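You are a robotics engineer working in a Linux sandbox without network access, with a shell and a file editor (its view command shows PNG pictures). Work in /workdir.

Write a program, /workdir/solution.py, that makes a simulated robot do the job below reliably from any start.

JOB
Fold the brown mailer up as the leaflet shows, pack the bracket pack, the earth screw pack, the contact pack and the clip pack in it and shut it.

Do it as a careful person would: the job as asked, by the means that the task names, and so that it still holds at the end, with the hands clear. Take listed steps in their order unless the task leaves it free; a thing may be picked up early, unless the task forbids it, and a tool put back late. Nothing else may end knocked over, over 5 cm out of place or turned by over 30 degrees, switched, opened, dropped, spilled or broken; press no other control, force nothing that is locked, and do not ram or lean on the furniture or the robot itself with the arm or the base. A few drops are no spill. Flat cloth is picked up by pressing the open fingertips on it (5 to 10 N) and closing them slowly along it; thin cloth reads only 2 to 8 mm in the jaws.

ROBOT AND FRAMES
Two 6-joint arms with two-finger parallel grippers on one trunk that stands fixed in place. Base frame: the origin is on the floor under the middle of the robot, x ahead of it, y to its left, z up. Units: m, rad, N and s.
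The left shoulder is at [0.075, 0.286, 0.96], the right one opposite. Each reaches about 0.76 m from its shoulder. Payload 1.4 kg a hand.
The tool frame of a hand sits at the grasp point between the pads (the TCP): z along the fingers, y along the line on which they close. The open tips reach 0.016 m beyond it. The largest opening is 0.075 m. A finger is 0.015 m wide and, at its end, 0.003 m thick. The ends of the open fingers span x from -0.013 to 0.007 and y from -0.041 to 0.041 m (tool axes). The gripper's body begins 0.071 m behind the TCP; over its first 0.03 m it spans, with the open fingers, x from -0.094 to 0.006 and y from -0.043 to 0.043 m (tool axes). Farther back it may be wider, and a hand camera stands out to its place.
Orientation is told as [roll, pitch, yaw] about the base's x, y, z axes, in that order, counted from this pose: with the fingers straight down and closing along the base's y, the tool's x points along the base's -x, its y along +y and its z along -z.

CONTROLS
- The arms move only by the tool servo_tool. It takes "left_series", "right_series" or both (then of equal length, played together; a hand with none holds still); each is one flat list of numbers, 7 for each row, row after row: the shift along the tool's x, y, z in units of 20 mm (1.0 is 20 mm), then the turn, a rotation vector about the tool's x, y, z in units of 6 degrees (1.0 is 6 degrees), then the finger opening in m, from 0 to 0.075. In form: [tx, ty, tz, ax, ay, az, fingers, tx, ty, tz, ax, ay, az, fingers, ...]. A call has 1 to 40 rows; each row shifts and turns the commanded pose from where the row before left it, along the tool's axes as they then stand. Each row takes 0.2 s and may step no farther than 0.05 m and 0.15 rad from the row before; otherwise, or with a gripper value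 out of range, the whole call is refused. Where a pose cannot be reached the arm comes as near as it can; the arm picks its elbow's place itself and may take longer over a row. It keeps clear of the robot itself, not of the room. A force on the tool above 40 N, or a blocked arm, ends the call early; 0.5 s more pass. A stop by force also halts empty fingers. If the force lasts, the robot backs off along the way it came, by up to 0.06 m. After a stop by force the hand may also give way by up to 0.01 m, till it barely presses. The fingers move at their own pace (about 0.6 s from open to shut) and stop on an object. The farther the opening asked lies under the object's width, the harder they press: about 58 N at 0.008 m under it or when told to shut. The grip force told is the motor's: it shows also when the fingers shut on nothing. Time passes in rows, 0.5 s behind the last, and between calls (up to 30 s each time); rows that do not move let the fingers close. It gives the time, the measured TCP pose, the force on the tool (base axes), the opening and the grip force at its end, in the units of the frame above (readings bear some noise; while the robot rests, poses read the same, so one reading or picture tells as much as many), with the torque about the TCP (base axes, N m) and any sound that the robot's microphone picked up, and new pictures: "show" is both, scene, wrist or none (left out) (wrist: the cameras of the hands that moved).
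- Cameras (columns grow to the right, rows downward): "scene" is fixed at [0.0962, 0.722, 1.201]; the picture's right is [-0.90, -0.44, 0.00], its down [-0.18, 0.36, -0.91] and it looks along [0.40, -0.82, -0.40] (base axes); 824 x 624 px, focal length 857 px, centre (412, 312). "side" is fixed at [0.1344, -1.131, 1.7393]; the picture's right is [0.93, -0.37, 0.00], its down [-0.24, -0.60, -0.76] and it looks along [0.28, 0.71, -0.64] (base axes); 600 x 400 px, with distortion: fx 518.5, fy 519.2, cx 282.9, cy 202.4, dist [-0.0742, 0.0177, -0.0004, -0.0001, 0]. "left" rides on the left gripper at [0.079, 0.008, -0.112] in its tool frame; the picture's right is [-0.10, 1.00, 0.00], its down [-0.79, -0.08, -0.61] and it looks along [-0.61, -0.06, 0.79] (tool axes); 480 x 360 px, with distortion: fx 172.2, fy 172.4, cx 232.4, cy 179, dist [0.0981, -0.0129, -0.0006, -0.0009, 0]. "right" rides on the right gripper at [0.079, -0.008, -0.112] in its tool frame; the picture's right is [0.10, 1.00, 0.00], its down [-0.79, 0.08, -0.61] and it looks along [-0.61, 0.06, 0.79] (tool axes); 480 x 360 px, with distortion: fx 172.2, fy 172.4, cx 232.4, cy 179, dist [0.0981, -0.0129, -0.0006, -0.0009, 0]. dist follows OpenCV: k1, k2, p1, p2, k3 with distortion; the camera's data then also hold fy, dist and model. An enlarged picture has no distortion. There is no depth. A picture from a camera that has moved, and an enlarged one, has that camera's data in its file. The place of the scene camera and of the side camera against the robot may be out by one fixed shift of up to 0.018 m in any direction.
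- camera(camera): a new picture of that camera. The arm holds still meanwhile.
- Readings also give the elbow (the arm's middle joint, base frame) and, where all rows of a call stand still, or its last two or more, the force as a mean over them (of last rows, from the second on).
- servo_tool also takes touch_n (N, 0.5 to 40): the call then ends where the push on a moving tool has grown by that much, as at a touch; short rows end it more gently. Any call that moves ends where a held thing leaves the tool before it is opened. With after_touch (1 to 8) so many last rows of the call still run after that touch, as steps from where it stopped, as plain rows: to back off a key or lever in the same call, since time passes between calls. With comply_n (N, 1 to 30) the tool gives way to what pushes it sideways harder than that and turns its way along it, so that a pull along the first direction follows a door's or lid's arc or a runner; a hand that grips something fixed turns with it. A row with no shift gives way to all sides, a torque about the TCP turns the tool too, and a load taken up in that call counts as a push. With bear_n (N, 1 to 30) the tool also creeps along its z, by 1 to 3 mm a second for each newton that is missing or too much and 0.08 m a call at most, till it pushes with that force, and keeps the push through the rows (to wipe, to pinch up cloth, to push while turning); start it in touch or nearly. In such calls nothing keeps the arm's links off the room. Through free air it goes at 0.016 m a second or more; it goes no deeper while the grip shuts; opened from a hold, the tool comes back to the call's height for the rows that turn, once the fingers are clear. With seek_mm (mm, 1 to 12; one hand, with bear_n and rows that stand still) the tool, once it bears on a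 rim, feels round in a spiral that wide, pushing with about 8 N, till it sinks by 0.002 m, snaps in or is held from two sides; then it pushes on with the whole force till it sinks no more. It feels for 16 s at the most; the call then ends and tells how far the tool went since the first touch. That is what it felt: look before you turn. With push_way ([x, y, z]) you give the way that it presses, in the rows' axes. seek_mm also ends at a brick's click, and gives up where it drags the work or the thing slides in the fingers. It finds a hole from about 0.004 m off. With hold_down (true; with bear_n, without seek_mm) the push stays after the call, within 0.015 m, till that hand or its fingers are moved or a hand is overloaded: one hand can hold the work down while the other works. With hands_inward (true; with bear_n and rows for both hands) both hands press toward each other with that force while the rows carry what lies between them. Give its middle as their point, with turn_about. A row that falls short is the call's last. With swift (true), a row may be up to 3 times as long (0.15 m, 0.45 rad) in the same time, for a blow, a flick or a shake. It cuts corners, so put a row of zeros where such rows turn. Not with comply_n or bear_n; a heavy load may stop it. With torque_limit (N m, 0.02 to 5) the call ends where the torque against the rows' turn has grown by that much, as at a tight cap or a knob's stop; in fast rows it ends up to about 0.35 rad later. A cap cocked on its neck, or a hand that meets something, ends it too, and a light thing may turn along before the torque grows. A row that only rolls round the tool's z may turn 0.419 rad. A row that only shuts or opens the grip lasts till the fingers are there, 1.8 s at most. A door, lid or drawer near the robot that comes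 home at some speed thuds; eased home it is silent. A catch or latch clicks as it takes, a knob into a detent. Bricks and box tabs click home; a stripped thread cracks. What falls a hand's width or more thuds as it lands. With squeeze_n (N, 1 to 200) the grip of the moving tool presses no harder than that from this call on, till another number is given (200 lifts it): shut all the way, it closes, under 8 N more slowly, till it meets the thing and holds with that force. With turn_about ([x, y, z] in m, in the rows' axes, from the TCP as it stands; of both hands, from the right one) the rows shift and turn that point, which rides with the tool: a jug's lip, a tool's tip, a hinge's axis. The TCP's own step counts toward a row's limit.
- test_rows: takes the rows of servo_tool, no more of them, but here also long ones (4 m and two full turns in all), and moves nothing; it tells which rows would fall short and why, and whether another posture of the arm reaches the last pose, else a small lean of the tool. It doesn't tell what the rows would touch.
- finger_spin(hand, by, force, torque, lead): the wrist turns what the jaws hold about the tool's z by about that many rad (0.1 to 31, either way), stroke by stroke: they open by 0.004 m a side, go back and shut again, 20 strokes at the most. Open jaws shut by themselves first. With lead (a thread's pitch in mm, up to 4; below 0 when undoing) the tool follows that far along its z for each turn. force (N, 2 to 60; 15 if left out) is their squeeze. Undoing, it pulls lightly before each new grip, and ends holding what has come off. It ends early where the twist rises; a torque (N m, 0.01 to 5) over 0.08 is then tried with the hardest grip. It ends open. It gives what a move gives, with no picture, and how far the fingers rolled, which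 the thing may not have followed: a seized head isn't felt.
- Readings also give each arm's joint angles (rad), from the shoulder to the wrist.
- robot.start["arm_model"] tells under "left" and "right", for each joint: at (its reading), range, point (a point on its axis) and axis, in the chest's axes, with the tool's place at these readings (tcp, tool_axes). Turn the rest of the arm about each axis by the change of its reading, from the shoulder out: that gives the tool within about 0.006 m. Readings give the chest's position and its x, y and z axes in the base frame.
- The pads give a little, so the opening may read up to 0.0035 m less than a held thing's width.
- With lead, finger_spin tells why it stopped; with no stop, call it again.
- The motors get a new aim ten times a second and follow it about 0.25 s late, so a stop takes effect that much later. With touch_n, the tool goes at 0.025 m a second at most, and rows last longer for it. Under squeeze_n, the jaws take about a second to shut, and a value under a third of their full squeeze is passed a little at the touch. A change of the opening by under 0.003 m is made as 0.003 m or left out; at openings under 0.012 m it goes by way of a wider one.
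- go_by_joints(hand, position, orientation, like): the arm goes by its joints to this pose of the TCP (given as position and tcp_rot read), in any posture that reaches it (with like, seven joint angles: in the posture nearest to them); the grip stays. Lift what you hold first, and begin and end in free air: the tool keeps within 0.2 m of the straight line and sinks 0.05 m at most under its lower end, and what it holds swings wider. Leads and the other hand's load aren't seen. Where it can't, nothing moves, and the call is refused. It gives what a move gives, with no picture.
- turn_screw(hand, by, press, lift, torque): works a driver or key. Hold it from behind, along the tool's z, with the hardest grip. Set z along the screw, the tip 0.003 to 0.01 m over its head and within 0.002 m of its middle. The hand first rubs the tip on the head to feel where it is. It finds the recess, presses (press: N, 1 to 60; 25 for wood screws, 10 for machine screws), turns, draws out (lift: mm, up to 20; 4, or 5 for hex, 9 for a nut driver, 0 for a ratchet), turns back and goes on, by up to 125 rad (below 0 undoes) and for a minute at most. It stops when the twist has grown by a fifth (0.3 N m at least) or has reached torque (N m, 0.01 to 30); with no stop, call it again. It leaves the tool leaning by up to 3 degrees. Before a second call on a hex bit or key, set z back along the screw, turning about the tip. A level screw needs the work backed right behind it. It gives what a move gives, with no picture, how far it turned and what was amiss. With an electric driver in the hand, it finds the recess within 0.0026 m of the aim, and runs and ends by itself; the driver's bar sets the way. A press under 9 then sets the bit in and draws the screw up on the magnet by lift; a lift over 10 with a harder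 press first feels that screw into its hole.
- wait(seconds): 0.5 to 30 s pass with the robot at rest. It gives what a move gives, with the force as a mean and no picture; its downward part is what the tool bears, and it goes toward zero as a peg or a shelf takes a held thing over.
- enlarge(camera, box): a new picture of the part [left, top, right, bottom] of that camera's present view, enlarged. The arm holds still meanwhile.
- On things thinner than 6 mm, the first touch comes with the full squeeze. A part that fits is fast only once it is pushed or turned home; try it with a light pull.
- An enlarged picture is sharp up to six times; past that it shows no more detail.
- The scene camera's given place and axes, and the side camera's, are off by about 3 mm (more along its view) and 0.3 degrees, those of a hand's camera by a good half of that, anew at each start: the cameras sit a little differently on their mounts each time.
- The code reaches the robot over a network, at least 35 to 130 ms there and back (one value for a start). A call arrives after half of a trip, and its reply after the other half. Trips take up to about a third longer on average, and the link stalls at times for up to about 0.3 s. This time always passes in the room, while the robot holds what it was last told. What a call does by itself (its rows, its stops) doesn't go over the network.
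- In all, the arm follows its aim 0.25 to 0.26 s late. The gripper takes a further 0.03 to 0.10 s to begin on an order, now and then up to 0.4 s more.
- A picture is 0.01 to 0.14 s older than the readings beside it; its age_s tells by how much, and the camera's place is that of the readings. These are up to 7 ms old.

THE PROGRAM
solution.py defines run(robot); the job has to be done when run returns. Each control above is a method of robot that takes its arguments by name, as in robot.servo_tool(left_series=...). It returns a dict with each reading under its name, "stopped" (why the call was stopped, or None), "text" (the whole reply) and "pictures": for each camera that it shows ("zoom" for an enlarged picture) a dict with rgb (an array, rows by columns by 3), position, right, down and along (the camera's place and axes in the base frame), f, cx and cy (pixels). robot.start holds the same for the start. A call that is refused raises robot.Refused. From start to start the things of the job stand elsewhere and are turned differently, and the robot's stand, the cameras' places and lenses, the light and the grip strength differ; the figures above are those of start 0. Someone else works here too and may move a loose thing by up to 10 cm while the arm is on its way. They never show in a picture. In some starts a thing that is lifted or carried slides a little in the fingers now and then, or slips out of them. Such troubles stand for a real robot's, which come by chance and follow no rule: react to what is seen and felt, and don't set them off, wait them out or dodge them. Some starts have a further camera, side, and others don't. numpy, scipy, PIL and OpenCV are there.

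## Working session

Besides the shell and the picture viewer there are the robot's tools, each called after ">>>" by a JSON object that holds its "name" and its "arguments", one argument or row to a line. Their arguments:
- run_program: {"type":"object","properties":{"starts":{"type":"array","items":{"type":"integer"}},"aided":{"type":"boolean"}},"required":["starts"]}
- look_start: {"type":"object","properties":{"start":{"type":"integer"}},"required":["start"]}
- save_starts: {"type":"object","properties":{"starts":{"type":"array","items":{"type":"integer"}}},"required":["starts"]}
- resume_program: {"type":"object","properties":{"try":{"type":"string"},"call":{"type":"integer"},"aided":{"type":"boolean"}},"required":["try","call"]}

Start 0 reads:
t: 0.0
left_position: [0.2654, 0.0712, 0.9924]
left_tcp_rot: [-0.012, -0.019, -0.017]
left_contact_force: [1.0, 0.7, 0.1]
left_wrist_torque: [-0.03, -0.04, 0.0]
left_gripper_width: 0.075
left_grasp_force: 0.0
left_joint angles: [0.745, 0.237, 0.0, 1.508, 1.375, 1.574, 0.728]
left_elbow: [0.1201, 0.2439, 1.2168]
right_position: [0.2739, -0.1903, 1.0231]
right_tcp_rot: [0.023, 0.0, 0.009]
right_contact_force: [-0.3, -0.4, -0.5]
right_wrist_torque: [0.0, -0.01, 0.01]
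right_gripper_width: 0.075
right_grasp_force: 0.1
right_joint angles: [0.391, 0.035, 0.0, 1.62, 1.478, 1.55, 0.382]
right_elbow: [0.0871, -0.2889, 1.2238]
chest position: [0.0001, 0.0001, 0.9601]
chest axes: [[1.0, 0.0, 0.0], [0.0, 1.0, 0.0], [0.0, 0.0, 1.0]]
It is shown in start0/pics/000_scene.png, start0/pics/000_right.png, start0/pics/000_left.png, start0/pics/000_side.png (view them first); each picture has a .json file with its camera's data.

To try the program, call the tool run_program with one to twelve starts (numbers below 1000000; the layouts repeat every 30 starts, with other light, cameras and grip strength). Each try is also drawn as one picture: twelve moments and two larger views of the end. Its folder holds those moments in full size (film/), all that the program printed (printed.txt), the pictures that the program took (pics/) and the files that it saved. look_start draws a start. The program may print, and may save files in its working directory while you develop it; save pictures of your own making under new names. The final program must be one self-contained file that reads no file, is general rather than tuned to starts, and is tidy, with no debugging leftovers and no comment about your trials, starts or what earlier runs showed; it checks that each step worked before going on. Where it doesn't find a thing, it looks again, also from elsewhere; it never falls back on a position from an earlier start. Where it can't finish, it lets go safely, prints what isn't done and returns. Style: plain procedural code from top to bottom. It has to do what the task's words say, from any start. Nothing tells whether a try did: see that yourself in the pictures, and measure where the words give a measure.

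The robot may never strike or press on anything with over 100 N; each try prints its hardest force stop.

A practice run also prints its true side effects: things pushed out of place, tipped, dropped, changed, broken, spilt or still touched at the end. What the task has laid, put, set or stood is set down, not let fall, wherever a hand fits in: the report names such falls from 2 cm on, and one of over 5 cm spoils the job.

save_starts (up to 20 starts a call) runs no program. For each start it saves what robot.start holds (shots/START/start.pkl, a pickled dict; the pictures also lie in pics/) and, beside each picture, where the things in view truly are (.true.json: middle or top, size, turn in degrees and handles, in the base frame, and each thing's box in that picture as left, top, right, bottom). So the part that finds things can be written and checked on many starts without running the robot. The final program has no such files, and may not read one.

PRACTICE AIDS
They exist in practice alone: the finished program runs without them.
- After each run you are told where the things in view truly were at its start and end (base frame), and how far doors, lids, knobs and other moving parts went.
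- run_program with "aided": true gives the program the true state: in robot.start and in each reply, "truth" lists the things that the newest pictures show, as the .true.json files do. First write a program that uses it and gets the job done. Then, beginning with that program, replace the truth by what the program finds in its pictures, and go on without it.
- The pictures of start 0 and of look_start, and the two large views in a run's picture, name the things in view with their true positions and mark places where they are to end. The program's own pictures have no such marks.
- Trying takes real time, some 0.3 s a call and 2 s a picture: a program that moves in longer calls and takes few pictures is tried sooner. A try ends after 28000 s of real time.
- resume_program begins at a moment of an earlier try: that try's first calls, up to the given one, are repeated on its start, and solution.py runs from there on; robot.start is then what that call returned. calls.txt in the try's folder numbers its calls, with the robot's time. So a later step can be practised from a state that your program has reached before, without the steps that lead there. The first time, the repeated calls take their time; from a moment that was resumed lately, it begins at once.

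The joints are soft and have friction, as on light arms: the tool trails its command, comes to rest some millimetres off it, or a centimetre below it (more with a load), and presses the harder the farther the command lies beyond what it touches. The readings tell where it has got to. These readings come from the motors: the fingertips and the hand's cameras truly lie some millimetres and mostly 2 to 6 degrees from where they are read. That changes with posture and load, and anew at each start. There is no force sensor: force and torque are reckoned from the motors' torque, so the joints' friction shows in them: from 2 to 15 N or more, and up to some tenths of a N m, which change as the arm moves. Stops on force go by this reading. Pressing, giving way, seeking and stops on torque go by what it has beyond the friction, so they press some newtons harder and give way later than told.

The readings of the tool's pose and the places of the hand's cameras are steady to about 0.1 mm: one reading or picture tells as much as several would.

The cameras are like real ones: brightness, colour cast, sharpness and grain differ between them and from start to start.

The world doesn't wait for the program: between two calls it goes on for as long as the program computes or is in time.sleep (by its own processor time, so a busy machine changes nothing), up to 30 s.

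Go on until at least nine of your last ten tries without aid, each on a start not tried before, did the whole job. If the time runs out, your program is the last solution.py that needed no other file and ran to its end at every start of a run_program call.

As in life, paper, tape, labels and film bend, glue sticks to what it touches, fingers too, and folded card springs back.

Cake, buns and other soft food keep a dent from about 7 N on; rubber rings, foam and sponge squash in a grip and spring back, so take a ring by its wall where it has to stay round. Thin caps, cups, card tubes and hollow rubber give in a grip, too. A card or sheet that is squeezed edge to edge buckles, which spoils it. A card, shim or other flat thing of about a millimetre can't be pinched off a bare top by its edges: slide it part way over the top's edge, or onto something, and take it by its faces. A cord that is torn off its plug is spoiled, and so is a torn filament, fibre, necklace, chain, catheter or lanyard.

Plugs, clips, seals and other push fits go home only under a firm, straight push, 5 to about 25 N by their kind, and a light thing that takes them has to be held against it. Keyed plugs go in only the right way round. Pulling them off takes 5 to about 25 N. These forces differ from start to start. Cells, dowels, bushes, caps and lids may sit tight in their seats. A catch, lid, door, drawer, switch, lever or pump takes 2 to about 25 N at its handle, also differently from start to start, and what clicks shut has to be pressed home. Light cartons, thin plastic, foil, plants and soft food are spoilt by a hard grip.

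```bash
cd /workdir; ls -laR . | head -60; nproc; free -g; python3 -c "import sys, numpy, scipy, cv2, PIL; print(sys.version, numpy.__version__, scipy.__version__, cv2.__version__)"
```

```text
.:
total 16
drwxr-xr-x  4 agent agent 4096 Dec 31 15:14 .
drwxr-xr-x 22 root  root  4096 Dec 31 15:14 ..
drwxr-xr-x  2 agent agent 4096 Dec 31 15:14 pics
drwxr-xr-x  3 agent agent 4096 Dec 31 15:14 start0

./pics:
total 8
drwxr-xr-x 2 agent agent 4096 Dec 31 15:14 .
drwxr-xr-x 4 agent agent 4096 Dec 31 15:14 ..

./start0:
total 12
drwxr-xr-x 3 agent agent 4096 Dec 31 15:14 .
drwxr-xr-x 4 agent agent 4096 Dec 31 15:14 ..
drwxr-xr-x 2 agent agent 4096 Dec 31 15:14 pics

./start0/pics:
total 1588
drwxr-xr-x 2 agent agent   4096 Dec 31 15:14 .
drwxr-xr-x 3 agent agent   4096 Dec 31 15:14 ..
-rw-r--r-- 1 agent agent    280 Jan  1  1970 000_left.json
-rw-r--r-- 1 agent agent 244418 Jan  1  1970 000_left.png
-rw-r--r-- 1 agent agent    278 Jan  1  1970 000_right.json
-rw-r--r-- 1 agent agent 270931 Jan  1  1970 000_right.png
-rw-r--r-- 1 agent agent    196 Jan  1  1970 000_scene.json
-rw-r--r-- 1 agent agent 724830 Jan  1  1970 000_scene.png
-rw-r--r-- 1 agent agent    276 Jan  1  1970 000_side.json
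-rw-r--r-- 1 agent agent 354014 Jan  1  1970 000_side.png
2
               total        used        free      shared  buff/cache   available
Mem:               3           0           3           0           0           3
Swap:              0           0           0
3.13.15 (main, Aug  5 2026, 12:25:43) [GCC 15.3.0] 2.3.5 1.16.1 4.12.0
```

View /workdir/start0/pics/000_scene.png

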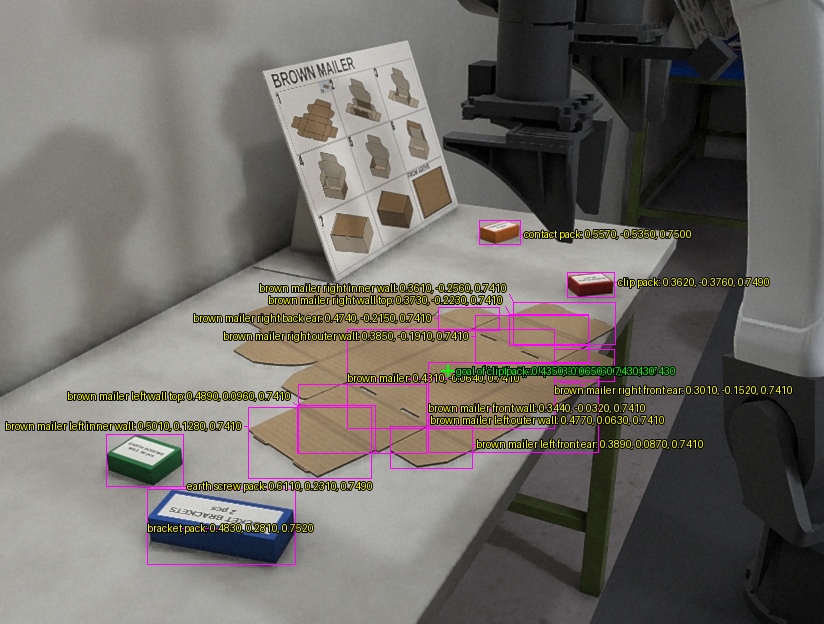

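View /workdir/start0/pics/000_right.png

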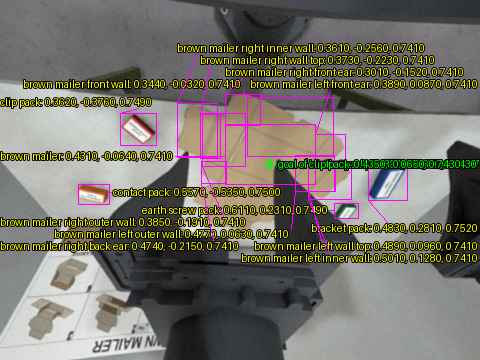

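View /workdir/start0/pics/000_left.png

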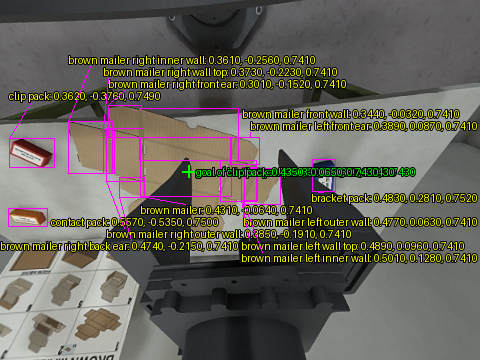

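View /workdir/start0/pics/000_side.png

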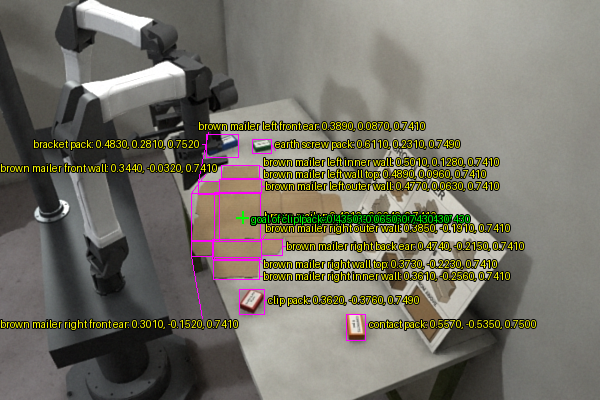

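>>> {"name": "save_starts", "arguments": {
  "starts": [0,1,2,3,4,5,6,7,8,9,10,11,12,13,14,15,16,17,18,19]
}}

```text
shots/0: start.pkl, pics/000_scene.true.json, pics/000_right.true.json, pics/000_left.true.json, pics/000_side.true.json
shots/1: start.pkl, pics/000_scene.true.json, pics/000_right.true.json, pics/000_left.true.json, pics/000_side.true.json
shots/2: start.pkl, pics/000_scene.true.json, pics/000_right.true.json, pics/000_left.true.json, pics/000_side.true.json
shots/3: start.pkl, pics/000_scene.true.json, pics/000_right.true.json, pics/000_left.true.json, pics/000_side.true.json
shots/4: start.pkl, pics/000_scene.true.json, pics/000_right.true.json, pics/000_left.true.json, pics/000_side.true.json
shots/5: start.pkl, pics/000_scene.true.json, pics/000_right.true.json, pics/000_left.true.json, pics/000_side.true.json
shots/6: start.pkl, pics/000_scene.true.json, pics/000_right.true.json, pics/000_left.true.json, pics/000_side.true.json
shots/7: start.pkl, pics/000_scene.true.json, pics/000_right.true.json, pics/000_left.true.json, pics/000_side.true.json
shots/8: start.pkl, pics/000_scene.true.json, pics/000_right.true.json, pics/000_left.true.json, pics/000_side.true.json
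shots/9: start.pkl, pics/000_scene.true.json, pics/000_right.true.json, pics/000_left.true.json, pics/000_side.true.json
shots/10: start.pkl, pics/000_scene.true.json, pics/000_right.true.json, pics/000_left.true.json, pics/000_side.true.json
shots/11: start.pkl, pics/000_scene.true.json, pics/000_right.true.json, pics/000_left.true.json, pics/000_side.true.json
shots/12: start.pkl, pics/000_scene.true.json, pics/000_right.true.json, pics/000_left.true.json, pics/000_side.true.json
shots/13: start.pkl, pics/000_scene.true.json, pics/000_right.true.json, pics/000_left.true.json, pics/000_side.true.json
shots/14: start.pkl, pics/000_scene.true.json, pics/000_right.true.json, pics/000_left.true.json, pics/000_side.true.json
shots/15: start.pkl, pics/000_scene.true.json, pics/000_right.true.json, pics/000_left.true.json, pics/000_side.true.json
shots/16: start.pkl, pics/000_scene.true.json, pics/000_right.true.json, pics/000_left.true.json, pics/000_side.true.json
shots/17: start.pkl, pics/000_scene.true.json, pics/000_right.true.json, pics/000_left.true.json, pics/000_side.true.json
shots/18: start.pkl, pics/000_scene.true.json, pics/000_right.true.json, pics/000_left.true.json, pics/000_side.true.json
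shots/19: start.pkl, pics/000_scene.true.json, pics/000_right.true.json, pics/000_left.true.json, pics/000_side.true.json
```

```bash
cd /workdir; cat start0/pics/*.json; ls -R shots | head -40
```

```text
{"position": [0.1851, 0.0815, 1.1023], "right": [0.1135, 0.9935, -0.0092], "down": [0.7736, -0.0825, 0.6283], "along": [0.6234, -0.0784, -0.7779], "f": 172.2, "cx": 232.4, "cy": 179.0, "fy": 172.4, "dist": [0.0981, -0.0129, -0.0006, -0.0009, 0], "model": "radial", "age_s": 0.086}{"position": [0.1947, -0.2006, 1.1357], "right": [-0.1076, 0.994, 0.0232], "down": [0.7855, 0.0707, 0.6149], "along": [0.6094, 0.0844, -0.7883], "f": 172.2, "cx": 232.4, "cy": 179.0, "fy": 172.4, "dist": [0.0981, -0.0129, -0.0006, -0.0009, 0], "model": "radial", "age_s": 0.063}{"position": [0.0962, 0.722, 1.201], "right": [-0.8968, -0.4425, 0.0], "down": [-0.1788, 0.3623, -0.9148], "along": [0.4048, -0.8203, -0.404], "f": 857.2, "cx": 412.0, "cy": 312.0, "age_s": 0.091}{"position": [0.1344, -1.131, 1.7393], "right": [0.9281, -0.3724, 0.0], "down": [-0.24, -0.5981, -0.7646], "along": [0.2847, 0.7096, -0.6445], "f": 518.5, "cx": 282.9, "cy": 202.4, "fy": 519.2, "dist": [-0.0742, 0.0177, -0.0004, -0.0001, 0], "model": "radial", "age_s": 0.083}shots:
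0
1
10
11
12
13
14
15
16
17
18
19
2
3
4
5
6
7
8
9

shots/0:
pics
start.pkl

shots/0/pics:
000_left.json
000_left.png
000_left.true.json
000_right.json
000_right.png
000_right.true.json
000_scene.json
000_scene.png
000_scene.true.json
000_side.json
000_side.png
000_side.true.json
```

>>> {"name": "save_starts", "arguments": {
  "starts": [20,21,22,23,24,25,26,27,28,29,30,31,60]
}}

```text
shots/20: start.pkl, pics/000_scene.true.json, pics/000_right.true.json, pics/000_left.true.json, pics/000_side.true.json
shots/21: start.pkl, pics/000_scene.true.json, pics/000_right.true.json, pics/000_left.true.json, pics/000_side.true.json
shots/22: start.pkl, pics/000_scene.true.json, pics/000_right.true.json, pics/000_left.true.json, pics/000_side.true.json
shots/23: start.pkl, pics/000_scene.true.json, pics/000_right.true.json, pics/000_left.true.json, pics/000_side.true.json
shots/24: start.pkl, pics/000_scene.true.json, pics/000_right.true.json, pics/000_left.true.json, pics/000_side.true.json
shots/25: start.pkl, pics/000_scene.true.json, pics/000_right.true.json, pics/000_left.true.json, pics/000_side.true.json
shots/26: start.pkl, pics/000_scene.true.json, pics/000_right.true.json, pics/000_left.true.json, pics/000_side.true.json
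shots/27: start.pkl, pics/000_scene.true.json, pics/000_right.true.json, pics/000_left.true.json, pics/000_side.true.json
shots/28: start.pkl, pics/000_scene.true.json, pics/000_right.true.json, pics/000_left.true.json, pics/000_side.true.json
shots/29: start.pkl, pics/000_scene.true.json, pics/000_right.true.json, pics/000_left.true.json, pics/000_side.true.json
shots/30: start.pkl, pics/000_scene.true.json, pics/000_right.true.json, pics/000_left.true.json, pics/000_side.true.json
shots/31: start.pkl, pics/000_scene.true.json, pics/000_right.true.json, pics/000_left.true.json, pics/000_side.true.json
shots/60: start.pkl, pics/000_scene.true.json, pics/000_right.true.json, pics/000_left.true.json, pics/000_side.true.json
```

```bash
cd /workdir; cat shots/0/pics/000_scene.true.json; echo; python3 -c "
import pickle
d=pickle.load(open('shots/0/start.pkl','rb'))
for k,v in d.items():
    if k=='pictures':
        for c,p in v.items(): print(c,{a:(b if a!='rgb' else b.shape) for a,b in p.items()})
    else: print(k,':',v)
"
```

```text
{"time_s": 0.0, "things": [{"name": "brown mailer", "centre": [0.431, -0.064, 0.741], "size": [0.206, 0.123, 0.003], "yaw": -110.0, "tilt": 0, "foot_top_z": [0.74, 0.743], "box": [347, 329, 554, 428]}, {"name": "bracket pack", "centre": [0.483, 0.281, 0.752], "size": [0.11, 0.04, 0.024], "yaw": 12.0, "tilt": 0, "foot_top_z": [0.74, 0.764], "box": [147, 489, 295, 564]}, {"name": "brown mailer inside", "top": [0.435, -0.065, 0.743], "size": [0.162, 0.096], "yaw": -110.0}, {"name": "earth screw pack", "centre": [0.611, 0.231, 0.749], "size": [0.055, 0.04, 0.018], "yaw": 179.0, "tilt": 0, "foot_top_z": [0.74, 0.758], "box": [106, 434, 183, 486]}, {"name": "contact pack", "centre": [0.557, -0.535, 0.75], "size": [0.058, 0.036, 0.02], "yaw": -111.0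, "tilt": 0, "foot_top_z": [0.74, 0.76], "box": [479, 220, 520, 244]}, {"name": "clip pack", "centre": [0.362, -0.376, 0.749], "size": [0.052, 0.038, 0.018], "yaw": 42.0, "tilt": 0, "foot_top_z": [0.74, 0.758], "box": [567, 272, 614, 297]}, {"name": "brown mailer left front ear", "centre": [0.389, 0.087, 0.741], "handles": [[0.4, 0.107, 0.741]], "moves": "turns", "axis": [0.94, -0.34, 0.0], "pivot": [0.377, 0.062, 0.741], "now": -0.0, "shut_open": [90.0, 0.0], "box": [390, 426, 472, 468]}, {"name": "brown mailer front wall", "centre": [0.344, -0.032, 0.741], "moves": "turns", "axis": [0.34, 0.94, 0.0], "pivot": [0.373, -0.043, 0.741], "now": 0.0, "shut_open": [90.0, 0.0], "box": [428, 362, 598, 452]}, {"name": "brown mailer right front ear", "centre": [0.301, -0.152, 0.741], "handles": [[0.298, -0.174, 0.741]], "moves": "turns", "axis": [-0.94, 0.34, 0.0], "pivot": [0.309, -0.126, 0.741], "now": -0.0, "shut_open": [90.0, 0.0], "box": [554, 349, 614, 381]}, {"name": "brown mailer right wall top", "centre": [0.373, -0.223, 0.741], "moves": "turns", "axis": [-0.94, 0.34, 0.0], "pivot": [0.374, -0.22, 0.741], "now": 0.0, "shut_open": [90.0, 0.0], "box": [509, 314, 588, 345]}, {"name": "brown mailer right inner wall", "centre": [0.361, -0.256, 0.741], "handles": [[0.353, -0.277, 0.741]], "moves": "turns", "axis": [-0.94, 0.34, 0.0], "pivot": [0.372, -0.226, 0.741], "now": 0.0, "shut_open": [90.0, 0.0], "box": [513, 302, 615, 344]}, {"name": "brown mailer right outer wall", "centre": [0.385, -0.191, 0.741], "moves": "turns", "axis": [-0.94, 0.34, 0.0], "pivot": [0.396, -0.161, 0.741], "now": 0.0, "shut_open": [90.0, 0.0], "box": [475, 315, 588, 363]}, {"name": "brown mailer left outer wall", "centre": [0.477, 0.063, 0.741], "moves": "turns", "axis": [0.94, -0.34, 0.0], "pivot":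 [0.466, 0.033, 0.741], "now": 0.0, "shut_open": [90.0, 0.0], "box": [298, 384, 426, 453]}, {"name": "brown mailer left wall top", "centre": [0.489, 0.096, 0.741], "moves": "turns", "axis": [0.94, -0.34, 0.0], "pivot": [0.488, 0.093, 0.741], "now": 0.0, "shut_open": [90.0, 0.0], "box": [297, 405, 375, 453]}, {"name": "brown mailer right back ear", "centre": [0.474, -0.215, 0.741], "handles": [[0.463, -0.234, 0.741]], "moves": "turns", "axis": [-0.94, 0.34, 0.0], "pivot": [0.485, -0.19, 0.741], "now": 0.0, "shut_open": [90.0, 0.0], "box": [438, 307, 499, 330]}, {"name": "brown mailer left inner wall", "centre": [0.501, 0.128, 0.741], "handles": [[0.509, 0.15, 0.741]], "moves": "turns", "axis": [0.94, -0.34, 0.0], "pivot": [0.49, 0.099, 0.741], "now": 0.0, "shut_open": [90.0, 0.0], "box": [248, 407, 371, 478]}]}
stopped : None
text : t: 0.0
left_position: [0.2654, 0.0712, 0.9924]
left_tcp_rot: [-0.012, -0.019, -0.017]
left_contact_force: [1.0, 0.7, 0.1]
left_wrist_torque: [-0.03, -0.04, 0.0]
left_gripper_width: 0.075
left_grasp_force: 0.0
left_joint angles: [0.745, 0.237, 0.0, 1.508, 1.375, 1.574, 0.728]
left_elbow: [0.1201, 0.2439, 1.2168]
right_position: [0.2739, -0.1903, 1.0231]
right_tcp_rot: [0.023, 0.0, 0.009]
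right_contact_force: [-0.3, -0.4, -0.5]
right_wrist_torque: [0.0, -0.01, 0.01]
right_gripper_width: 0.075
right_grasp_force: 0.1
right_joint angles: [0.391, 0.035, 0.0, 1.62, 1.478, 1.55, 0.382]
right_elbow: [0.0871, -0.2889, 1.2238]
chest position: [0.0001, 0.0001, 0.9601]
chest axes: [[1.0, 0.0, 0.0], [0.0, 1.0, 0.0], [0.0, 0.0, 1.0]]
t : 0.0
left_position : [0.2654, 0.0712, 0.9924]
left_tcp_rot : [-0.012, -0.019, -0.017]
left_contact_force : [1.0, 0.7, 0.1]
left_wrist_torque : [-0.03, -0.04, 0.0]
left_gripper_width : 0.075
left_grasp_force : 0.0
left_joint angles : [0.745, 0.237, 0.0, 1.508, 1.375, 1.574, 0.728]
left_elbow : [0.1201, 0.2439, 1.2168]
right_position : [0.2739, -0.1903, 1.0231]
right_tcp_rot : [0.023, 0.0, 0.009]
right_contact_force : [-0.3, -0.4, -0.5]
right_wrist_torque : [0.0, -0.01, 0.01]
right_gripper_width : 0.075
right_grasp_force : 0.1
right_joint angles : [0.391, 0.035, 0.0, 1.62, 1.478, 1.55, 0.382]
right_elbow : [0.0871, -0.2889, 1.2238]
chest position : [0.0001, 0.0001, 0.9601]
chest axes : [[1.0, 0.0, 0.0], [0.0, 1.0, 0.0], [0.0, 0.0, 1.0]]
scene {'position': array([0.0962, 0.722 , 1.201 ]), 'right': array([-0.8968, -0.4425,  0.    ]), 'down': array([-0.1788,  0.3623, -0.9148]), 'along': array([ 0.4048, -0.8203, -0.404 ]), 'f': 857.2, 'cx': 412.0, 'cy': 312.0, 'age_s': 0.091, 'rgb': (624, 824, 3)}
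right {'position': array([ 0.1947, -0.2006,  1.1357]), 'right': array([-0.1076,  0.994 ,  0.0232]), 'down': array([0.7855, 0.0707, 0.6149]), 'along': array([ 0.6094,  0.0844, -0.7883]), 'f': 172.2, 'cx': 232.4, 'cy': 179.0, 'fy': 172.4, 'dist': array([ 0.0981, -0.0129, -0.0006, -0.0009,  0.    ]), 'model': 'radial', 'age_s': 0.063, 'rgb': (360, 480, 3)}
left {'position': array([0.1851, 0.0815, 1.1023]), 'right': array([ 0.1135,  0.9935, -0.0092]), 'down': array([ 0.7736, -0.0825,  0.6283]), 'along': array([ 0.6234, -0.0784, -0.7779]), 'f': 172.2, 'cx': 232.4, 'cy': 179.0, 'fy': 172.4, 'dist': array([ 0.0981, -0.0129, -0.0006, -0.0009,  0.    ]), 'model': 'radial', 'age_s': 0.086, 'rgb': (360, 480, 3)}
side {'position': array([ 0.1344, -1.131 ,  1.7393]), 'right': array([ 0.9281, -0.3724,  0.    ]), 'down': array([-0.24  , -0.5981, -0.7646]), 'along': array([ 0.2847,  0.7096, -0.6445]), 'f': 518.5, 'cx': 282.9, 'cy': 202.4, 'fy': 519.2, 'dist': array([-0.0742,  0.0177, -0.0004, -0.0001,  0.    ]), 'model': 'radial', 'age_s': 0.083, 'rgb': (400, 600, 3)}
arm_model : {'left': {'at': [0.74578, 0.23719, 0.0, 1.50709, 1.37549, 1.57481, 0.72867], 'range': [[-2.58309, 3.01942], [-1.53589, 2.05949], [0.0, 0.0], [0.03491, 3.05433], [-1.53589, 1.53589], [0.03491, 3.10669], [-2.05949, 2.05949]], 'point': [[0.06, 0.3, -0.0409], [0.0747, 0.2864, 0.0], [0.0747, 0.2864, 0.0], [0.1202, 0.2443, 0.2566], [0.3051, 0.0736, 0.2734], [0.3353, 0.0457, 0.2003], [0.307, 0.0721, 0.1641]], 'axis': [[0.0, 0.0, -1.0], [0.6785, 0.7346, 0.0], [0.0, 0.0, 0.0], [0.6785, 0.7346, 0.0], [0.6785, 0.7346, 0.0], [0.7344, -0.6783, 0.0218], [-0.0187, 0.0119, 0.9998]], 'slides': [False, False, False, False, False, False, False], 'tcp': [0.2654, 0.0713, 0.0323], 'tool_axes': [[-0.9997, 0.0169, -0.0189], [0.0171, 0.9998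, -0.0115], [0.0187, -0.0119, -0.9998]]}, 'right': {'at': [0.39043, 0.03508, 0.0, 1.61879, 1.47899, 1.5495, 0.3817], 'range': [[-2.58309, 3.01942], [-1.53589, 2.05949], [0.0, 0.0], [0.03491, 3.05433], [-1.53589, 1.53589], [0.03491, 3.10669], [-2.05949, 2.05949]], 'point': [[0.06, -0.3, -0.0409], [0.0785, -0.2924, 0.0], [0.0785, -0.2924, 0.0], [0.087, -0.2888, 0.2638], [0.3174, -0.194, 0.3033], [0.3545, -0.1787, 0.2297], [0.318, -0.193, 0.194]], 'axis': [[0.0, 0.0, 1.0], [-0.3807, 0.9247, 0.0], [0.0, 0.0, 0.0], [-0.3807, 0.9247, 0.0], [-0.3807, 0.9247, 0.0], [-0.9247, -0.3806, -0.0087], [0.0, 0.023, -0.9997]], 'slides': [False, False, False, False, False, False, False], 'tcp': [0.274, -0.1904, 0.063], 'tool_axes': [[-1.0, -0.009, -0.0002], [-0.009, 0.9997, 0.023], [0.0, 0.023, -0.9997]]}}
```

View /workdir/shots/0/pics/000_scene.png

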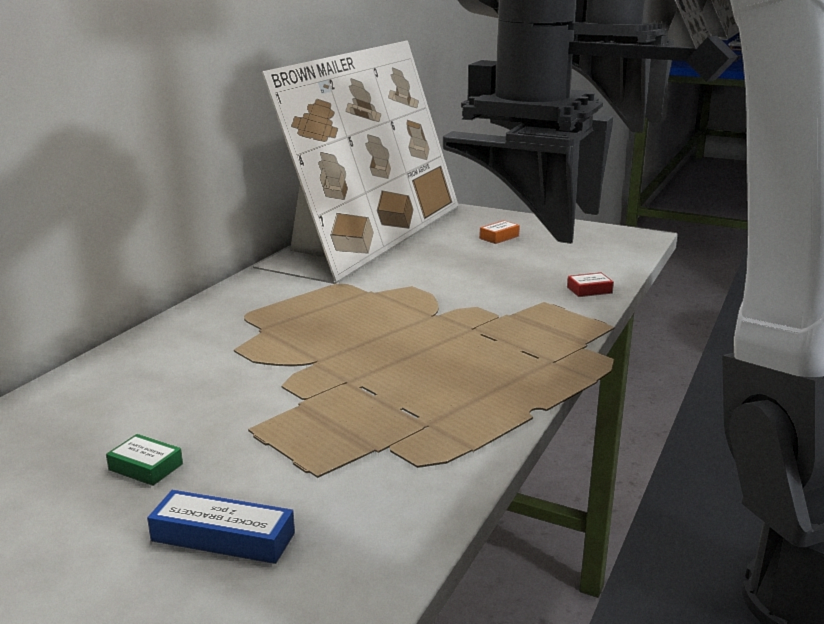

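```bash
cd /workdir; cat > /tmp/mont.py <<'E'
import json,glob,os,pickle,numpy as np
from PIL import Image
for s in list(range(32))+[60]:
    T={}
    for f in glob.glob(f'shots/{s}/pics/*.true.json'):
        for t in json.load(open(f))['things']: T[t['name']]=t
    d=pickle.load(open(f'shots/{s}/start.pkl','rb'))
    m=T.get('brown mailer')
    print(s,list(d['pictures']), m['centre'],m['size'],m['yaw'], d['chest position'], d['pictures']['scene']['position'], d['pictures']['scene']['rgb'].shape, d['pictures']['scene']['f'])
    for n,t in T.items():
        if 'mailer' not in n: print('      ',n,t.get('centre'),t.get('size'),t.get('yaw'))
for k in range(3):
    M=Image.new('RGB',(4*480,3*364))
    for i in range(12):
        s=k*12+i
        if s>31: continue
        M.paste(Image.open(f'shots/{s}/pics/000_scene.png').resize((480,364)),((i%4)*480,(i//4)*364))
    M.save(f'/tmp/m{k}.png')
E
python3 /tmp/mont.py
```

```text
0 ['scene', 'right', 'left', 'side'] [0.431, -0.064, 0.741] [0.206, 0.123, 0.003] -110.0 [0.0001, 0.0001, 0.9601] [0.0962 0.722  1.201 ] (624, 824, 3) 857.2
       bracket pack [0.483, 0.281, 0.752] [0.11, 0.04, 0.024] 12.0
       earth screw pack [0.611, 0.231, 0.749] [0.055, 0.04, 0.018] 179.0
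       contact pack [0.557, -0.535, 0.75] [0.058, 0.036, 0.02] -111.0
       clip pack [0.362, -0.376, 0.749] [0.052, 0.038, 0.018] 42.0
1 ['scene', 'right', 'left', 'side'] [0.43, -0.133, 0.741] [0.206, 0.123, 0.003] -86.0 [0.0, -0.0001, 0.96] [-0.1644 -0.9183  1.0682] (624, 824, 3) 642.0
       bracket pack [0.555, 0.217, 0.752] [0.11, 0.04, 0.024] 19.0
       earth screw pack [0.413, 0.189, 0.749] [0.055, 0.04, 0.018] -63.0
       contact pack [0.507, -0.487, 0.75] [0.058, 0.036, 0.02] -32.0
       clip pack [0.376, -0.421, 0.749] [0.052, 0.038, 0.018] -112.0
2 ['scene', 'right', 'left', 'side'] [0.416, -0.108, 0.741] [0.206, 0.123, 0.003] -65.0 [-0.0, 0.0, 0.96] [ 0.1762 -1.0387  1.1803] (624, 824, 3) 793.0
       bracket pack [0.374, 0.217, 0.752] [0.11, 0.04, 0.024] 19.0
       earth screw pack [0.535, 0.2, 0.749] [0.055, 0.04, 0.018] -90.0
       contact pack [0.344, -0.461, 0.75] [0.058, 0.036, 0.02] -12.0
       clip pack [0.525, -0.553, 0.749] [0.052, 0.038, 0.018] 170.0
3 ['scene', 'right', 'left', 'side'] [0.325, 0.097, 0.741] [0.206, 0.123, 0.003] -75.0 [-0.0001, -0.0, 0.9599] [ 0.0669 -0.8771  1.1685] (624, 824, 3) 719.4
       bracket pack [0.354, 0.447, 0.752] [0.11, 0.04, 0.024] -24.0
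       earth screw pack [0.406, 0.325, 0.749] [0.055, 0.04, 0.018] 73.0
       contact pack [0.262, -0.185, 0.75] [0.058, 0.036, 0.02] -178.0
       clip pack [0.275, -0.323, 0.749] [0.052, 0.038, 0.018] -35.0
4 ['scene', 'right', 'left', 'side'] [0.381, -0.036, 0.741] [0.206, 0.123, 0.003] -102.0 [0.0, 0.0, 0.9599] [ 0.1452 -0.9663  1.2653] (624, 824, 3) 722.2
       bracket pack [0.344, 0.355, 0.752] [0.11, 0.04, 0.024] 114.0
       earth screw pack [0.278, 0.245, 0.749] [0.055, 0.04, 0.018] 175.0
       contact pack [0.286, -0.368, 0.75] [0.058, 0.036, 0.02] 25.0
       clip pack [0.488, -0.277, 0.749] [0.052, 0.038, 0.018] -176.0
5 ['scene', 'right', 'left', 'side'] [0.41, -0.035, 0.741] [0.206, 0.123, 0.003] -71.0 [-0.0, 0.0, 0.9599] [ 0.1192 -0.9667  1.1167] (624, 824, 3) 736.3
       bracket pack [0.331, 0.386, 0.752] [0.11, 0.04, 0.024] 161.0
       earth screw pack [0.481, 0.291, 0.749] [0.055, 0.04, 0.018] 29.0
       contact pack [0.398, -0.304, 0.75] [0.058, 0.036, 0.02] -165.0
       clip pack [0.512, -0.401, 0.749] [0.052, 0.038, 0.018] -177.0
6 ['scene', 'right', 'left', 'side'] [0.377, -0.044, 0.741] [0.206, 0.123, 0.003] -79.0 [0.0, 0.0001, 0.9601] [-0.2666 -1.2131  1.3488] (624, 824, 3) 857.2
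       bracket pack [0.428, 0.373, 0.752] [0.11, 0.04, 0.024] 152.0
       earth screw pack [0.471, 0.213, 0.749] [0.055, 0.04, 0.018] 98.0
       contact pack [0.315, -0.369, 0.75] [0.058, 0.036, 0.02] 47.0
       clip pack [0.292, -0.293, 0.749] [0.052, 0.038, 0.018] 5.0
7 ['scene', 'right', 'left', 'side'] [0.422, -0.083, 0.741] [0.206, 0.123, 0.003] -104.0 [-0.0001, 0.0002, 0.9601] [-0.0291 -0.9784  1.0698] (624, 824, 3) 773.4
       bracket pack [0.308, 0.215, 0.752] [0.11, 0.04, 0.024] 130.0
       earth screw pack [0.379, 0.345, 0.749] [0.055, 0.04, 0.018] 148.0
       contact pack [0.449, -0.394, 0.75] [0.058, 0.036, 0.02] 122.0
       clip pack [0.551, -0.362, 0.749] [0.052, 0.038, 0.018] 29.0
8 ['scene', 'right', 'left', 'side'] [0.391, -0.166, 0.741] [0.206, 0.123, 0.003] -91.0 [0.0001, 0.0001, 0.9599] [ 0.1674 -1.0926  1.1534] (624, 824, 3) 753.9
       bracket pack [0.32, 0.204, 0.752] [0.11, 0.04, 0.024] -96.0
       earth screw pack [0.484, 0.085, 0.749] [0.055, 0.04, 0.018] 92.0
       contact pack [0.503, -0.395, 0.75] [0.058, 0.036, 0.02] 109.0
       clip pack [0.443, -0.52, 0.749] [0.052, 0.038, 0.018] 19.0
9 ['scene', 'right', 'left', 'side'] [0.495, 0.137, 0.741] [0.206, 0.123, 0.003] -144.0 [0.0, -0.0, 0.96] [ 0.0519 -0.8786  1.2205] (624, 824, 3) 814.1
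       bracket pack [0.436, 0.445, 0.752] [0.11, 0.04, 0.024] -90.0
       earth screw pack [0.614, 0.395, 0.749] [0.055, 0.04, 0.018] 156.0
       contact pack [0.425, -0.451, 0.75] [0.058, 0.036, 0.02] -124.0
       clip pack [0.323, -0.223, 0.749] [0.052, 0.038, 0.018] 24.0
10 ['scene', 'right', 'left', 'side'] [0.443, -0.065, 0.741] [0.206, 0.123, 0.003] -78.0 [-0.0001, -0.0002, 0.9599] [-0.127   1.118   1.1364] (624, 824, 3) 857.2
       bracket pack [0.442, 0.387, 0.752] [0.11, 0.04, 0.024] -42.0
       earth screw pack [0.484, 0.269, 0.749] [0.055, 0.04, 0.018] 12.0
       contact pack [0.462, -0.489, 0.75] [0.058, 0.036, 0.02] 148.0
       clip pack [0.547, -0.394, 0.749] [0.052, 0.038, 0.018] 85.0
11 ['scene', 'right', 'left', 'side'] [0.303, -0.119, 0.741] [0.206, 0.123, 0.003] -93.0 [0.0002, 0.0001, 0.96] [ 0.0835 -1.0211  1.1856] (624, 824, 3) 763.0
       bracket pack [0.247, 0.355, 0.752] [0.11, 0.04, 0.024] -67.0
       earth screw pack [0.345, 0.333, 0.749] [0.055, 0.04, 0.018] -140.0
       contact pack [0.26, -0.523, 0.75] [0.058, 0.036, 0.02] -79.0
       clip pack [0.451, -0.343, 0.749] [0.052, 0.038, 0.018] 31.0
       leaflet [0.603, -0.46, 0.883] [0.42, 0.145, 0.287] -91.0
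12 ['scene', 'right', 'left', 'side'] [0.462, -0.042, 0.741] [0.206, 0.123, 0.003] -111.0 [-0.0002, 0.0, 0.9599] [0.3717 0.7333 1.2951] (624, 824, 3) 713.9
       bracket pack [0.473, 0.256, 0.752] [0.11, 0.04, 0.024] 149.0
       earth screw pack [0.337, 0.121, 0.749] [0.055, 0.04, 0.018] 23.0
       contact pack [0.392, -0.378, 0.75] [0.058, 0.036, 0.02] -168.0
       clip pack [0.475, -0.442, 0.749] [0.052, 0.038, 0.018] 169.0
13 ['scene', 'right', 'left', 'side'] [0.428, 0.031, 0.741] [0.206, 0.123, 0.003] 170.0 [-0.0, -0.0002, 0.96] [ 0.0391 -0.9157  1.1356] (624, 824, 3) 857.2
       bracket pack [0.273, 0.365, 0.752] [0.11, 0.04, 0.024] -37.0
       earth screw pack [0.489, 0.254, 0.749] [0.055, 0.04, 0.018] 31.0
       contact pack [0.43, -0.35, 0.75] [0.058, 0.036, 0.02] -104.0
       clip pack [0.409, -0.465, 0.749] [0.052, 0.038, 0.018] 108.0
14 ['scene', 'right', 'left', 'side'] [0.392, -0.064, 0.741] [0.206, 0.123, 0.003] -77.0 [-0.0001, 0.0, 0.9599] [0.1043 0.69   1.1165] (624, 824, 3) 770.6
       bracket pack [0.277, 0.222, 0.752] [0.11, 0.04, 0.024] 166.0
       earth screw pack [0.511, 0.264, 0.749] [0.055, 0.04, 0.018] -82.0
       contact pack [0.262, -0.398, 0.75] [0.058, 0.036, 0.02] 81.0
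       clip pack [0.494, -0.38, 0.749] [0.052, 0.038, 0.018] -51.0
15 ['scene', 'right', 'left', 'side'] [0.321, -0.01, 0.741] [0.206, 0.123, 0.003] -97.0 [-0.0001, 0.0002, 0.96] [ 0.0506 -0.9089  1.2513] (624, 824, 3) 689.2
       bracket pack [0.215, 0.449, 0.752] [0.11, 0.04, 0.024] -86.0
       earth screw pack [0.39, 0.341, 0.749] [0.055, 0.04, 0.018] 63.0
       contact pack [0.346, -0.305, 0.75] [0.058, 0.036, 0.02] -23.0
       clip pack [0.22, -0.306, 0.749] [0.052, 0.038, 0.018] 161.0
16 ['scene', 'right', 'left', 'side'] [0.348, -0.068, 0.741] [0.206, 0.123, 0.003] -85.0 [0.0, -0.0001, 0.96] [ 0.1847 -1.0694  1.1179] (624, 824, 3) 728.1
       bracket pack [0.337, 0.306, 0.752] [0.11, 0.04, 0.024] -11.0
       earth screw pack [0.449, 0.192, 0.749] [0.055, 0.04, 0.018] 153.0
       contact pack [0.402, -0.473, 0.75] [0.058, 0.036, 0.02] 7.0
       clip pack [0.321, -0.402, 0.749] [0.052, 0.038, 0.018] -31.0
17 ['scene', 'right', 'left', 'side'] [0.31, -0.073, 0.741] [0.206, 0.123, 0.003] -98.0 [-0.0001, 0.0001, 0.9599] [ 0.0342 -1.0148  1.1532] (624, 824, 3) 746.4
       bracket pack [0.301, 0.248, 0.752] [0.11, 0.04, 0.024] -72.0
       earth screw pack [0.464, 0.187, 0.749] [0.055, 0.04, 0.018] 92.0
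       contact pack [0.316, -0.494, 0.75] [0.058, 0.036, 0.02] -16.0
       clip pack [0.356, -0.368, 0.749] [0.052, 0.038, 0.018] 140.0
       leaflet [0.599, -0.46, 0.883] [0.42, 0.145, 0.287] -87.0
18 ['scene', 'right', 'left', 'side'] [0.367, -0.018, 0.741] [0.206, 0.123, 0.003] -76.0 [-0.0001, 0.0001, 0.9598] [ 0.3202 -1.0005  1.2501] (624, 824, 3) 794.5
       bracket pack [0.449, 0.373, 0.752] [0.11, 0.04, 0.024] -49.0
       earth screw pack [0.463, 0.246, 0.749] [0.055, 0.04, 0.018] 18.0
       contact pack [0.53, -0.292, 0.75] [0.058, 0.036, 0.02] -70.0
       clip pack [0.399, -0.31, 0.749] [0.052, 0.038, 0.018] -72.0
19 ['scene', 'right', 'left', 'side'] [0.388, -0.014, 0.741] [0.206, 0.123, 0.003] -106.0 [0.0001, -0.0, 0.96] [ 0.2344 -0.9815  1.2267] (624, 824, 3) 708.5
       bracket pack [0.27, 0.39, 0.752] [0.11, 0.04, 0.024] -45.0
       earth screw pack [0.373, 0.34, 0.749] [0.055, 0.04, 0.018] -141.0
       contact pack [0.422, -0.344, 0.75] [0.058, 0.036, 0.02] -147.0
       clip pack [0.298, -0.371, 0.749] [0.052, 0.038, 0.018] -154.0
20 ['scene', 'right', 'left', 'side'] [0.391, 0.021, 0.741] [0.206, 0.123, 0.003] -93.0 [-0.0, -0.0, 0.9599] [ 0.1407 -0.9543  1.0538] (624, 824, 3) 749.4
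       bracket pack [0.426, 0.355, 0.752] [0.11, 0.04, 0.024] -137.0
       earth screw pack [0.582, 0.207, 0.749] [0.055, 0.04, 0.018] -159.0
       contact pack [0.422, -0.367, 0.75] [0.058, 0.036, 0.02] -88.0
       clip pack [0.504, -0.269, 0.749] [0.052, 0.038, 0.018] 121.0
21 ['scene', 'right', 'left', 'side'] [0.419, 0.014, 0.741] [0.206, 0.123, 0.003] -87.0 [-0.0, -0.0001, 0.96] [ 0.1269 -0.8409  1.2764] (624, 824, 3) 698.8
       bracket pack [0.417, 0.472, 0.752] [0.11, 0.04, 0.024] 6.0
       earth screw pack [0.489, 0.319, 0.749] [0.055, 0.04, 0.018] 88.0
       contact pack [0.318, -0.231, 0.75] [0.058, 0.036, 0.02] 158.0
       clip pack [0.319, -0.321, 0.749] [0.052, 0.038, 0.018] -91.0
22 ['scene', 'right', 'left', 'side'] [0.44, -0.013, 0.741] [0.206, 0.123, 0.003] -97.0 [0.0001, 0.0, 0.96] [-0.0934 -1.1157  1.3995] (624, 824, 3) 857.2
       bracket pack [0.455, 0.426, 0.752] [0.11, 0.04, 0.024] 129.0
       earth screw pack [0.561, 0.302, 0.749] [0.055, 0.04, 0.018] -9.0
       contact pack [0.425, -0.361, 0.75] [0.058, 0.036, 0.02] -119.0
       clip pack [0.616, -0.34, 0.749] [0.052, 0.038, 0.018] 7.0
23 ['scene', 'right', 'left', 'side'] [0.352, -0.01, 0.741] [0.206, 0.123, 0.003] -85.0 [-0.0, 0.0, 0.96] [ 0.0754 -0.97    1.0752] (624, 824, 3) 782.9
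       bracket pack [0.356, 0.395, 0.752] [0.11, 0.04, 0.024] -71.0
       earth screw pack [0.414, 0.287, 0.749] [0.055, 0.04, 0.018] -92.0
       contact pack [0.285, -0.48, 0.75] [0.058, 0.036, 0.02] -82.0
       clip pack [0.502, -0.225, 0.749] [0.052, 0.038, 0.018] 70.0
24 ['scene', 'right', 'left', 'side'] [0.398, 0.05, 0.741] [0.206, 0.123, 0.003] -99.0 [0.0, 0.0001, 0.96] [ 0.3144 -0.9088  1.144 ] (624, 824, 3) 837.1
       bracket pack [0.396, 0.438, 0.752] [0.11, 0.04, 0.024] -159.0
       earth screw pack [0.48, 0.346, 0.749] [0.055, 0.04, 0.018] 135.0
       contact pack [0.325, -0.294, 0.75] [0.058, 0.036, 0.02] 144.0
       clip pack [0.493, -0.268, 0.749] [0.052, 0.038, 0.018] -131.0
25 ['scene', 'right', 'left', 'side'] [0.406, 0.064, 0.741] [0.206, 0.123, 0.003] -96.0 [0.0001, -0.0, 0.9598] [ 0.2761 -0.9223  1.2557] (624, 824, 3) 809.7
       bracket pack [0.315, 0.321, 0.752] [0.11, 0.04, 0.024] -75.0
       earth screw pack [0.541, 0.273, 0.749] [0.055, 0.04, 0.018] 126.0
       contact pack [0.513, -0.215, 0.75] [0.058, 0.036, 0.02] -177.0
       clip pack [0.512, -0.3, 0.749] [0.052, 0.038, 0.018] 0.0
26 ['scene', 'right', 'left', 'side'] [0.307, -0.092, 0.741] [0.206, 0.123, 0.003] -112.0 [0.0001, 0.0002, 0.9599] [ 0.0188 -1.4349  1.211 ] (624, 824, 3) 857.2
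       bracket pack [0.358, 0.329, 0.752] [0.11, 0.04, 0.024] 25.0
       earth screw pack [0.268, 0.166, 0.749] [0.055, 0.04, 0.018] 89.0
       contact pack [0.307, -0.366, 0.75] [0.058, 0.036, 0.02] -24.0
       clip pack [0.326, -0.548, 0.749] [0.052, 0.038, 0.018] 161.0
27 ['scene', 'right', 'left', 'side'] [0.404, 0.021, 0.741] [0.206, 0.123, 0.003] -45.0 [0.0, 0.0001, 0.96] [ 0.1834 -0.8921  1.219 ] (624, 824, 3) 816.0
       bracket pack [0.337, 0.386, 0.752] [0.11, 0.04, 0.024] -68.0
       earth screw pack [0.445, 0.342, 0.749] [0.055, 0.04, 0.018] 129.0
       contact pack [0.393, -0.264, 0.75] [0.058, 0.036, 0.02] -64.0
       clip pack [0.521, -0.327, 0.749] [0.052, 0.038, 0.018] -46.0
28 ['scene', 'right', 'left', 'side'] [0.442, -0.031, 0.741] [0.206, 0.123, 0.003] 136.0 [-0.0001, -0.0, 0.96] [ 0.2477 -1.0147  1.2018] (624, 824, 3) 798.5
       bracket pack [0.358, 0.249, 0.752] [0.11, 0.04, 0.024] 76.0
       earth screw pack [0.465, 0.184, 0.749] [0.055, 0.04, 0.018] -60.0
       contact pack [0.433, -0.356, 0.75] [0.058, 0.036, 0.02] 122.0
       clip pack [0.488, -0.544, 0.749] [0.052, 0.038, 0.018] 151.0
29 ['scene', 'right', 'left', 'side'] [0.422, 0.025, 0.741] [0.206, 0.123, 0.003] -112.0 [0.0002, -0.0001, 0.9601] [-0.0228 -0.8685  1.0789] (624, 824, 3) 792.4
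       bracket pack [0.555, 0.38, 0.752] [0.11, 0.04, 0.024] -14.0
       earth screw pack [0.619, 0.2, 0.749] [0.055, 0.04, 0.018] 131.0
       contact pack [0.56, -0.332, 0.75] [0.058, 0.036, 0.02] -146.0
       clip pack [0.484, -0.233, 0.749] [0.052, 0.038, 0.018] -4.0
30 ['scene', 'right', 'left', 'side'] [0.431, -0.064, 0.741] [0.206, 0.123, 0.003] -110.0 [-0.0001, -0.0001, 0.9601] [-0.0182  0.8401  1.1574] (624, 824, 3) 857.2
       bracket pack [0.483, 0.281, 0.752] [0.11, 0.04, 0.024] 12.0
       earth screw pack [0.611, 0.231, 0.749] [0.055, 0.04, 0.018] 179.0
       contact pack [0.557, -0.535, 0.75] [0.058, 0.036, 0.02] -111.0
       clip pack [0.362, -0.376, 0.749] [0.052, 0.038, 0.018] 42.0
31 ['scene', 'right', 'left', 'side'] [0.43, -0.133, 0.741] [0.206, 0.123, 0.003] -86.0 [0.0, -0.0, 0.96] [-0.0802 -1.3615  1.1741] (624, 824, 3) 857.2
       bracket pack [0.555, 0.217, 0.752] [0.11, 0.04, 0.024] 19.0
       earth screw pack [0.413, 0.189, 0.749] [0.055, 0.04, 0.018] -63.0
       contact pack [0.507, -0.487, 0.75] [0.058, 0.036, 0.02] -32.0
       clip pack [0.376, -0.421, 0.749] [0.052, 0.038, 0.018] -112.0
60 ['scene', 'right', 'left', 'side'] [0.431, -0.064, 0.741] [0.206, 0.123, 0.003] -110.0 [0.0, -0.0, 0.96] [ 0.0438 -1.0173  1.0649] (624, 824, 3) 712.9
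       bracket pack [0.483, 0.281, 0.752] [0.11, 0.04, 0.024] 12.0
       earth screw pack [0.611, 0.231, 0.749] [0.055, 0.04, 0.018] 179.0
       contact pack [0.557, -0.535, 0.75] [0.058, 0.036, 0.02] -111.0
       clip pack [0.362, -0.376, 0.749] [0.052, 0.038, 0.018] 42.0
```

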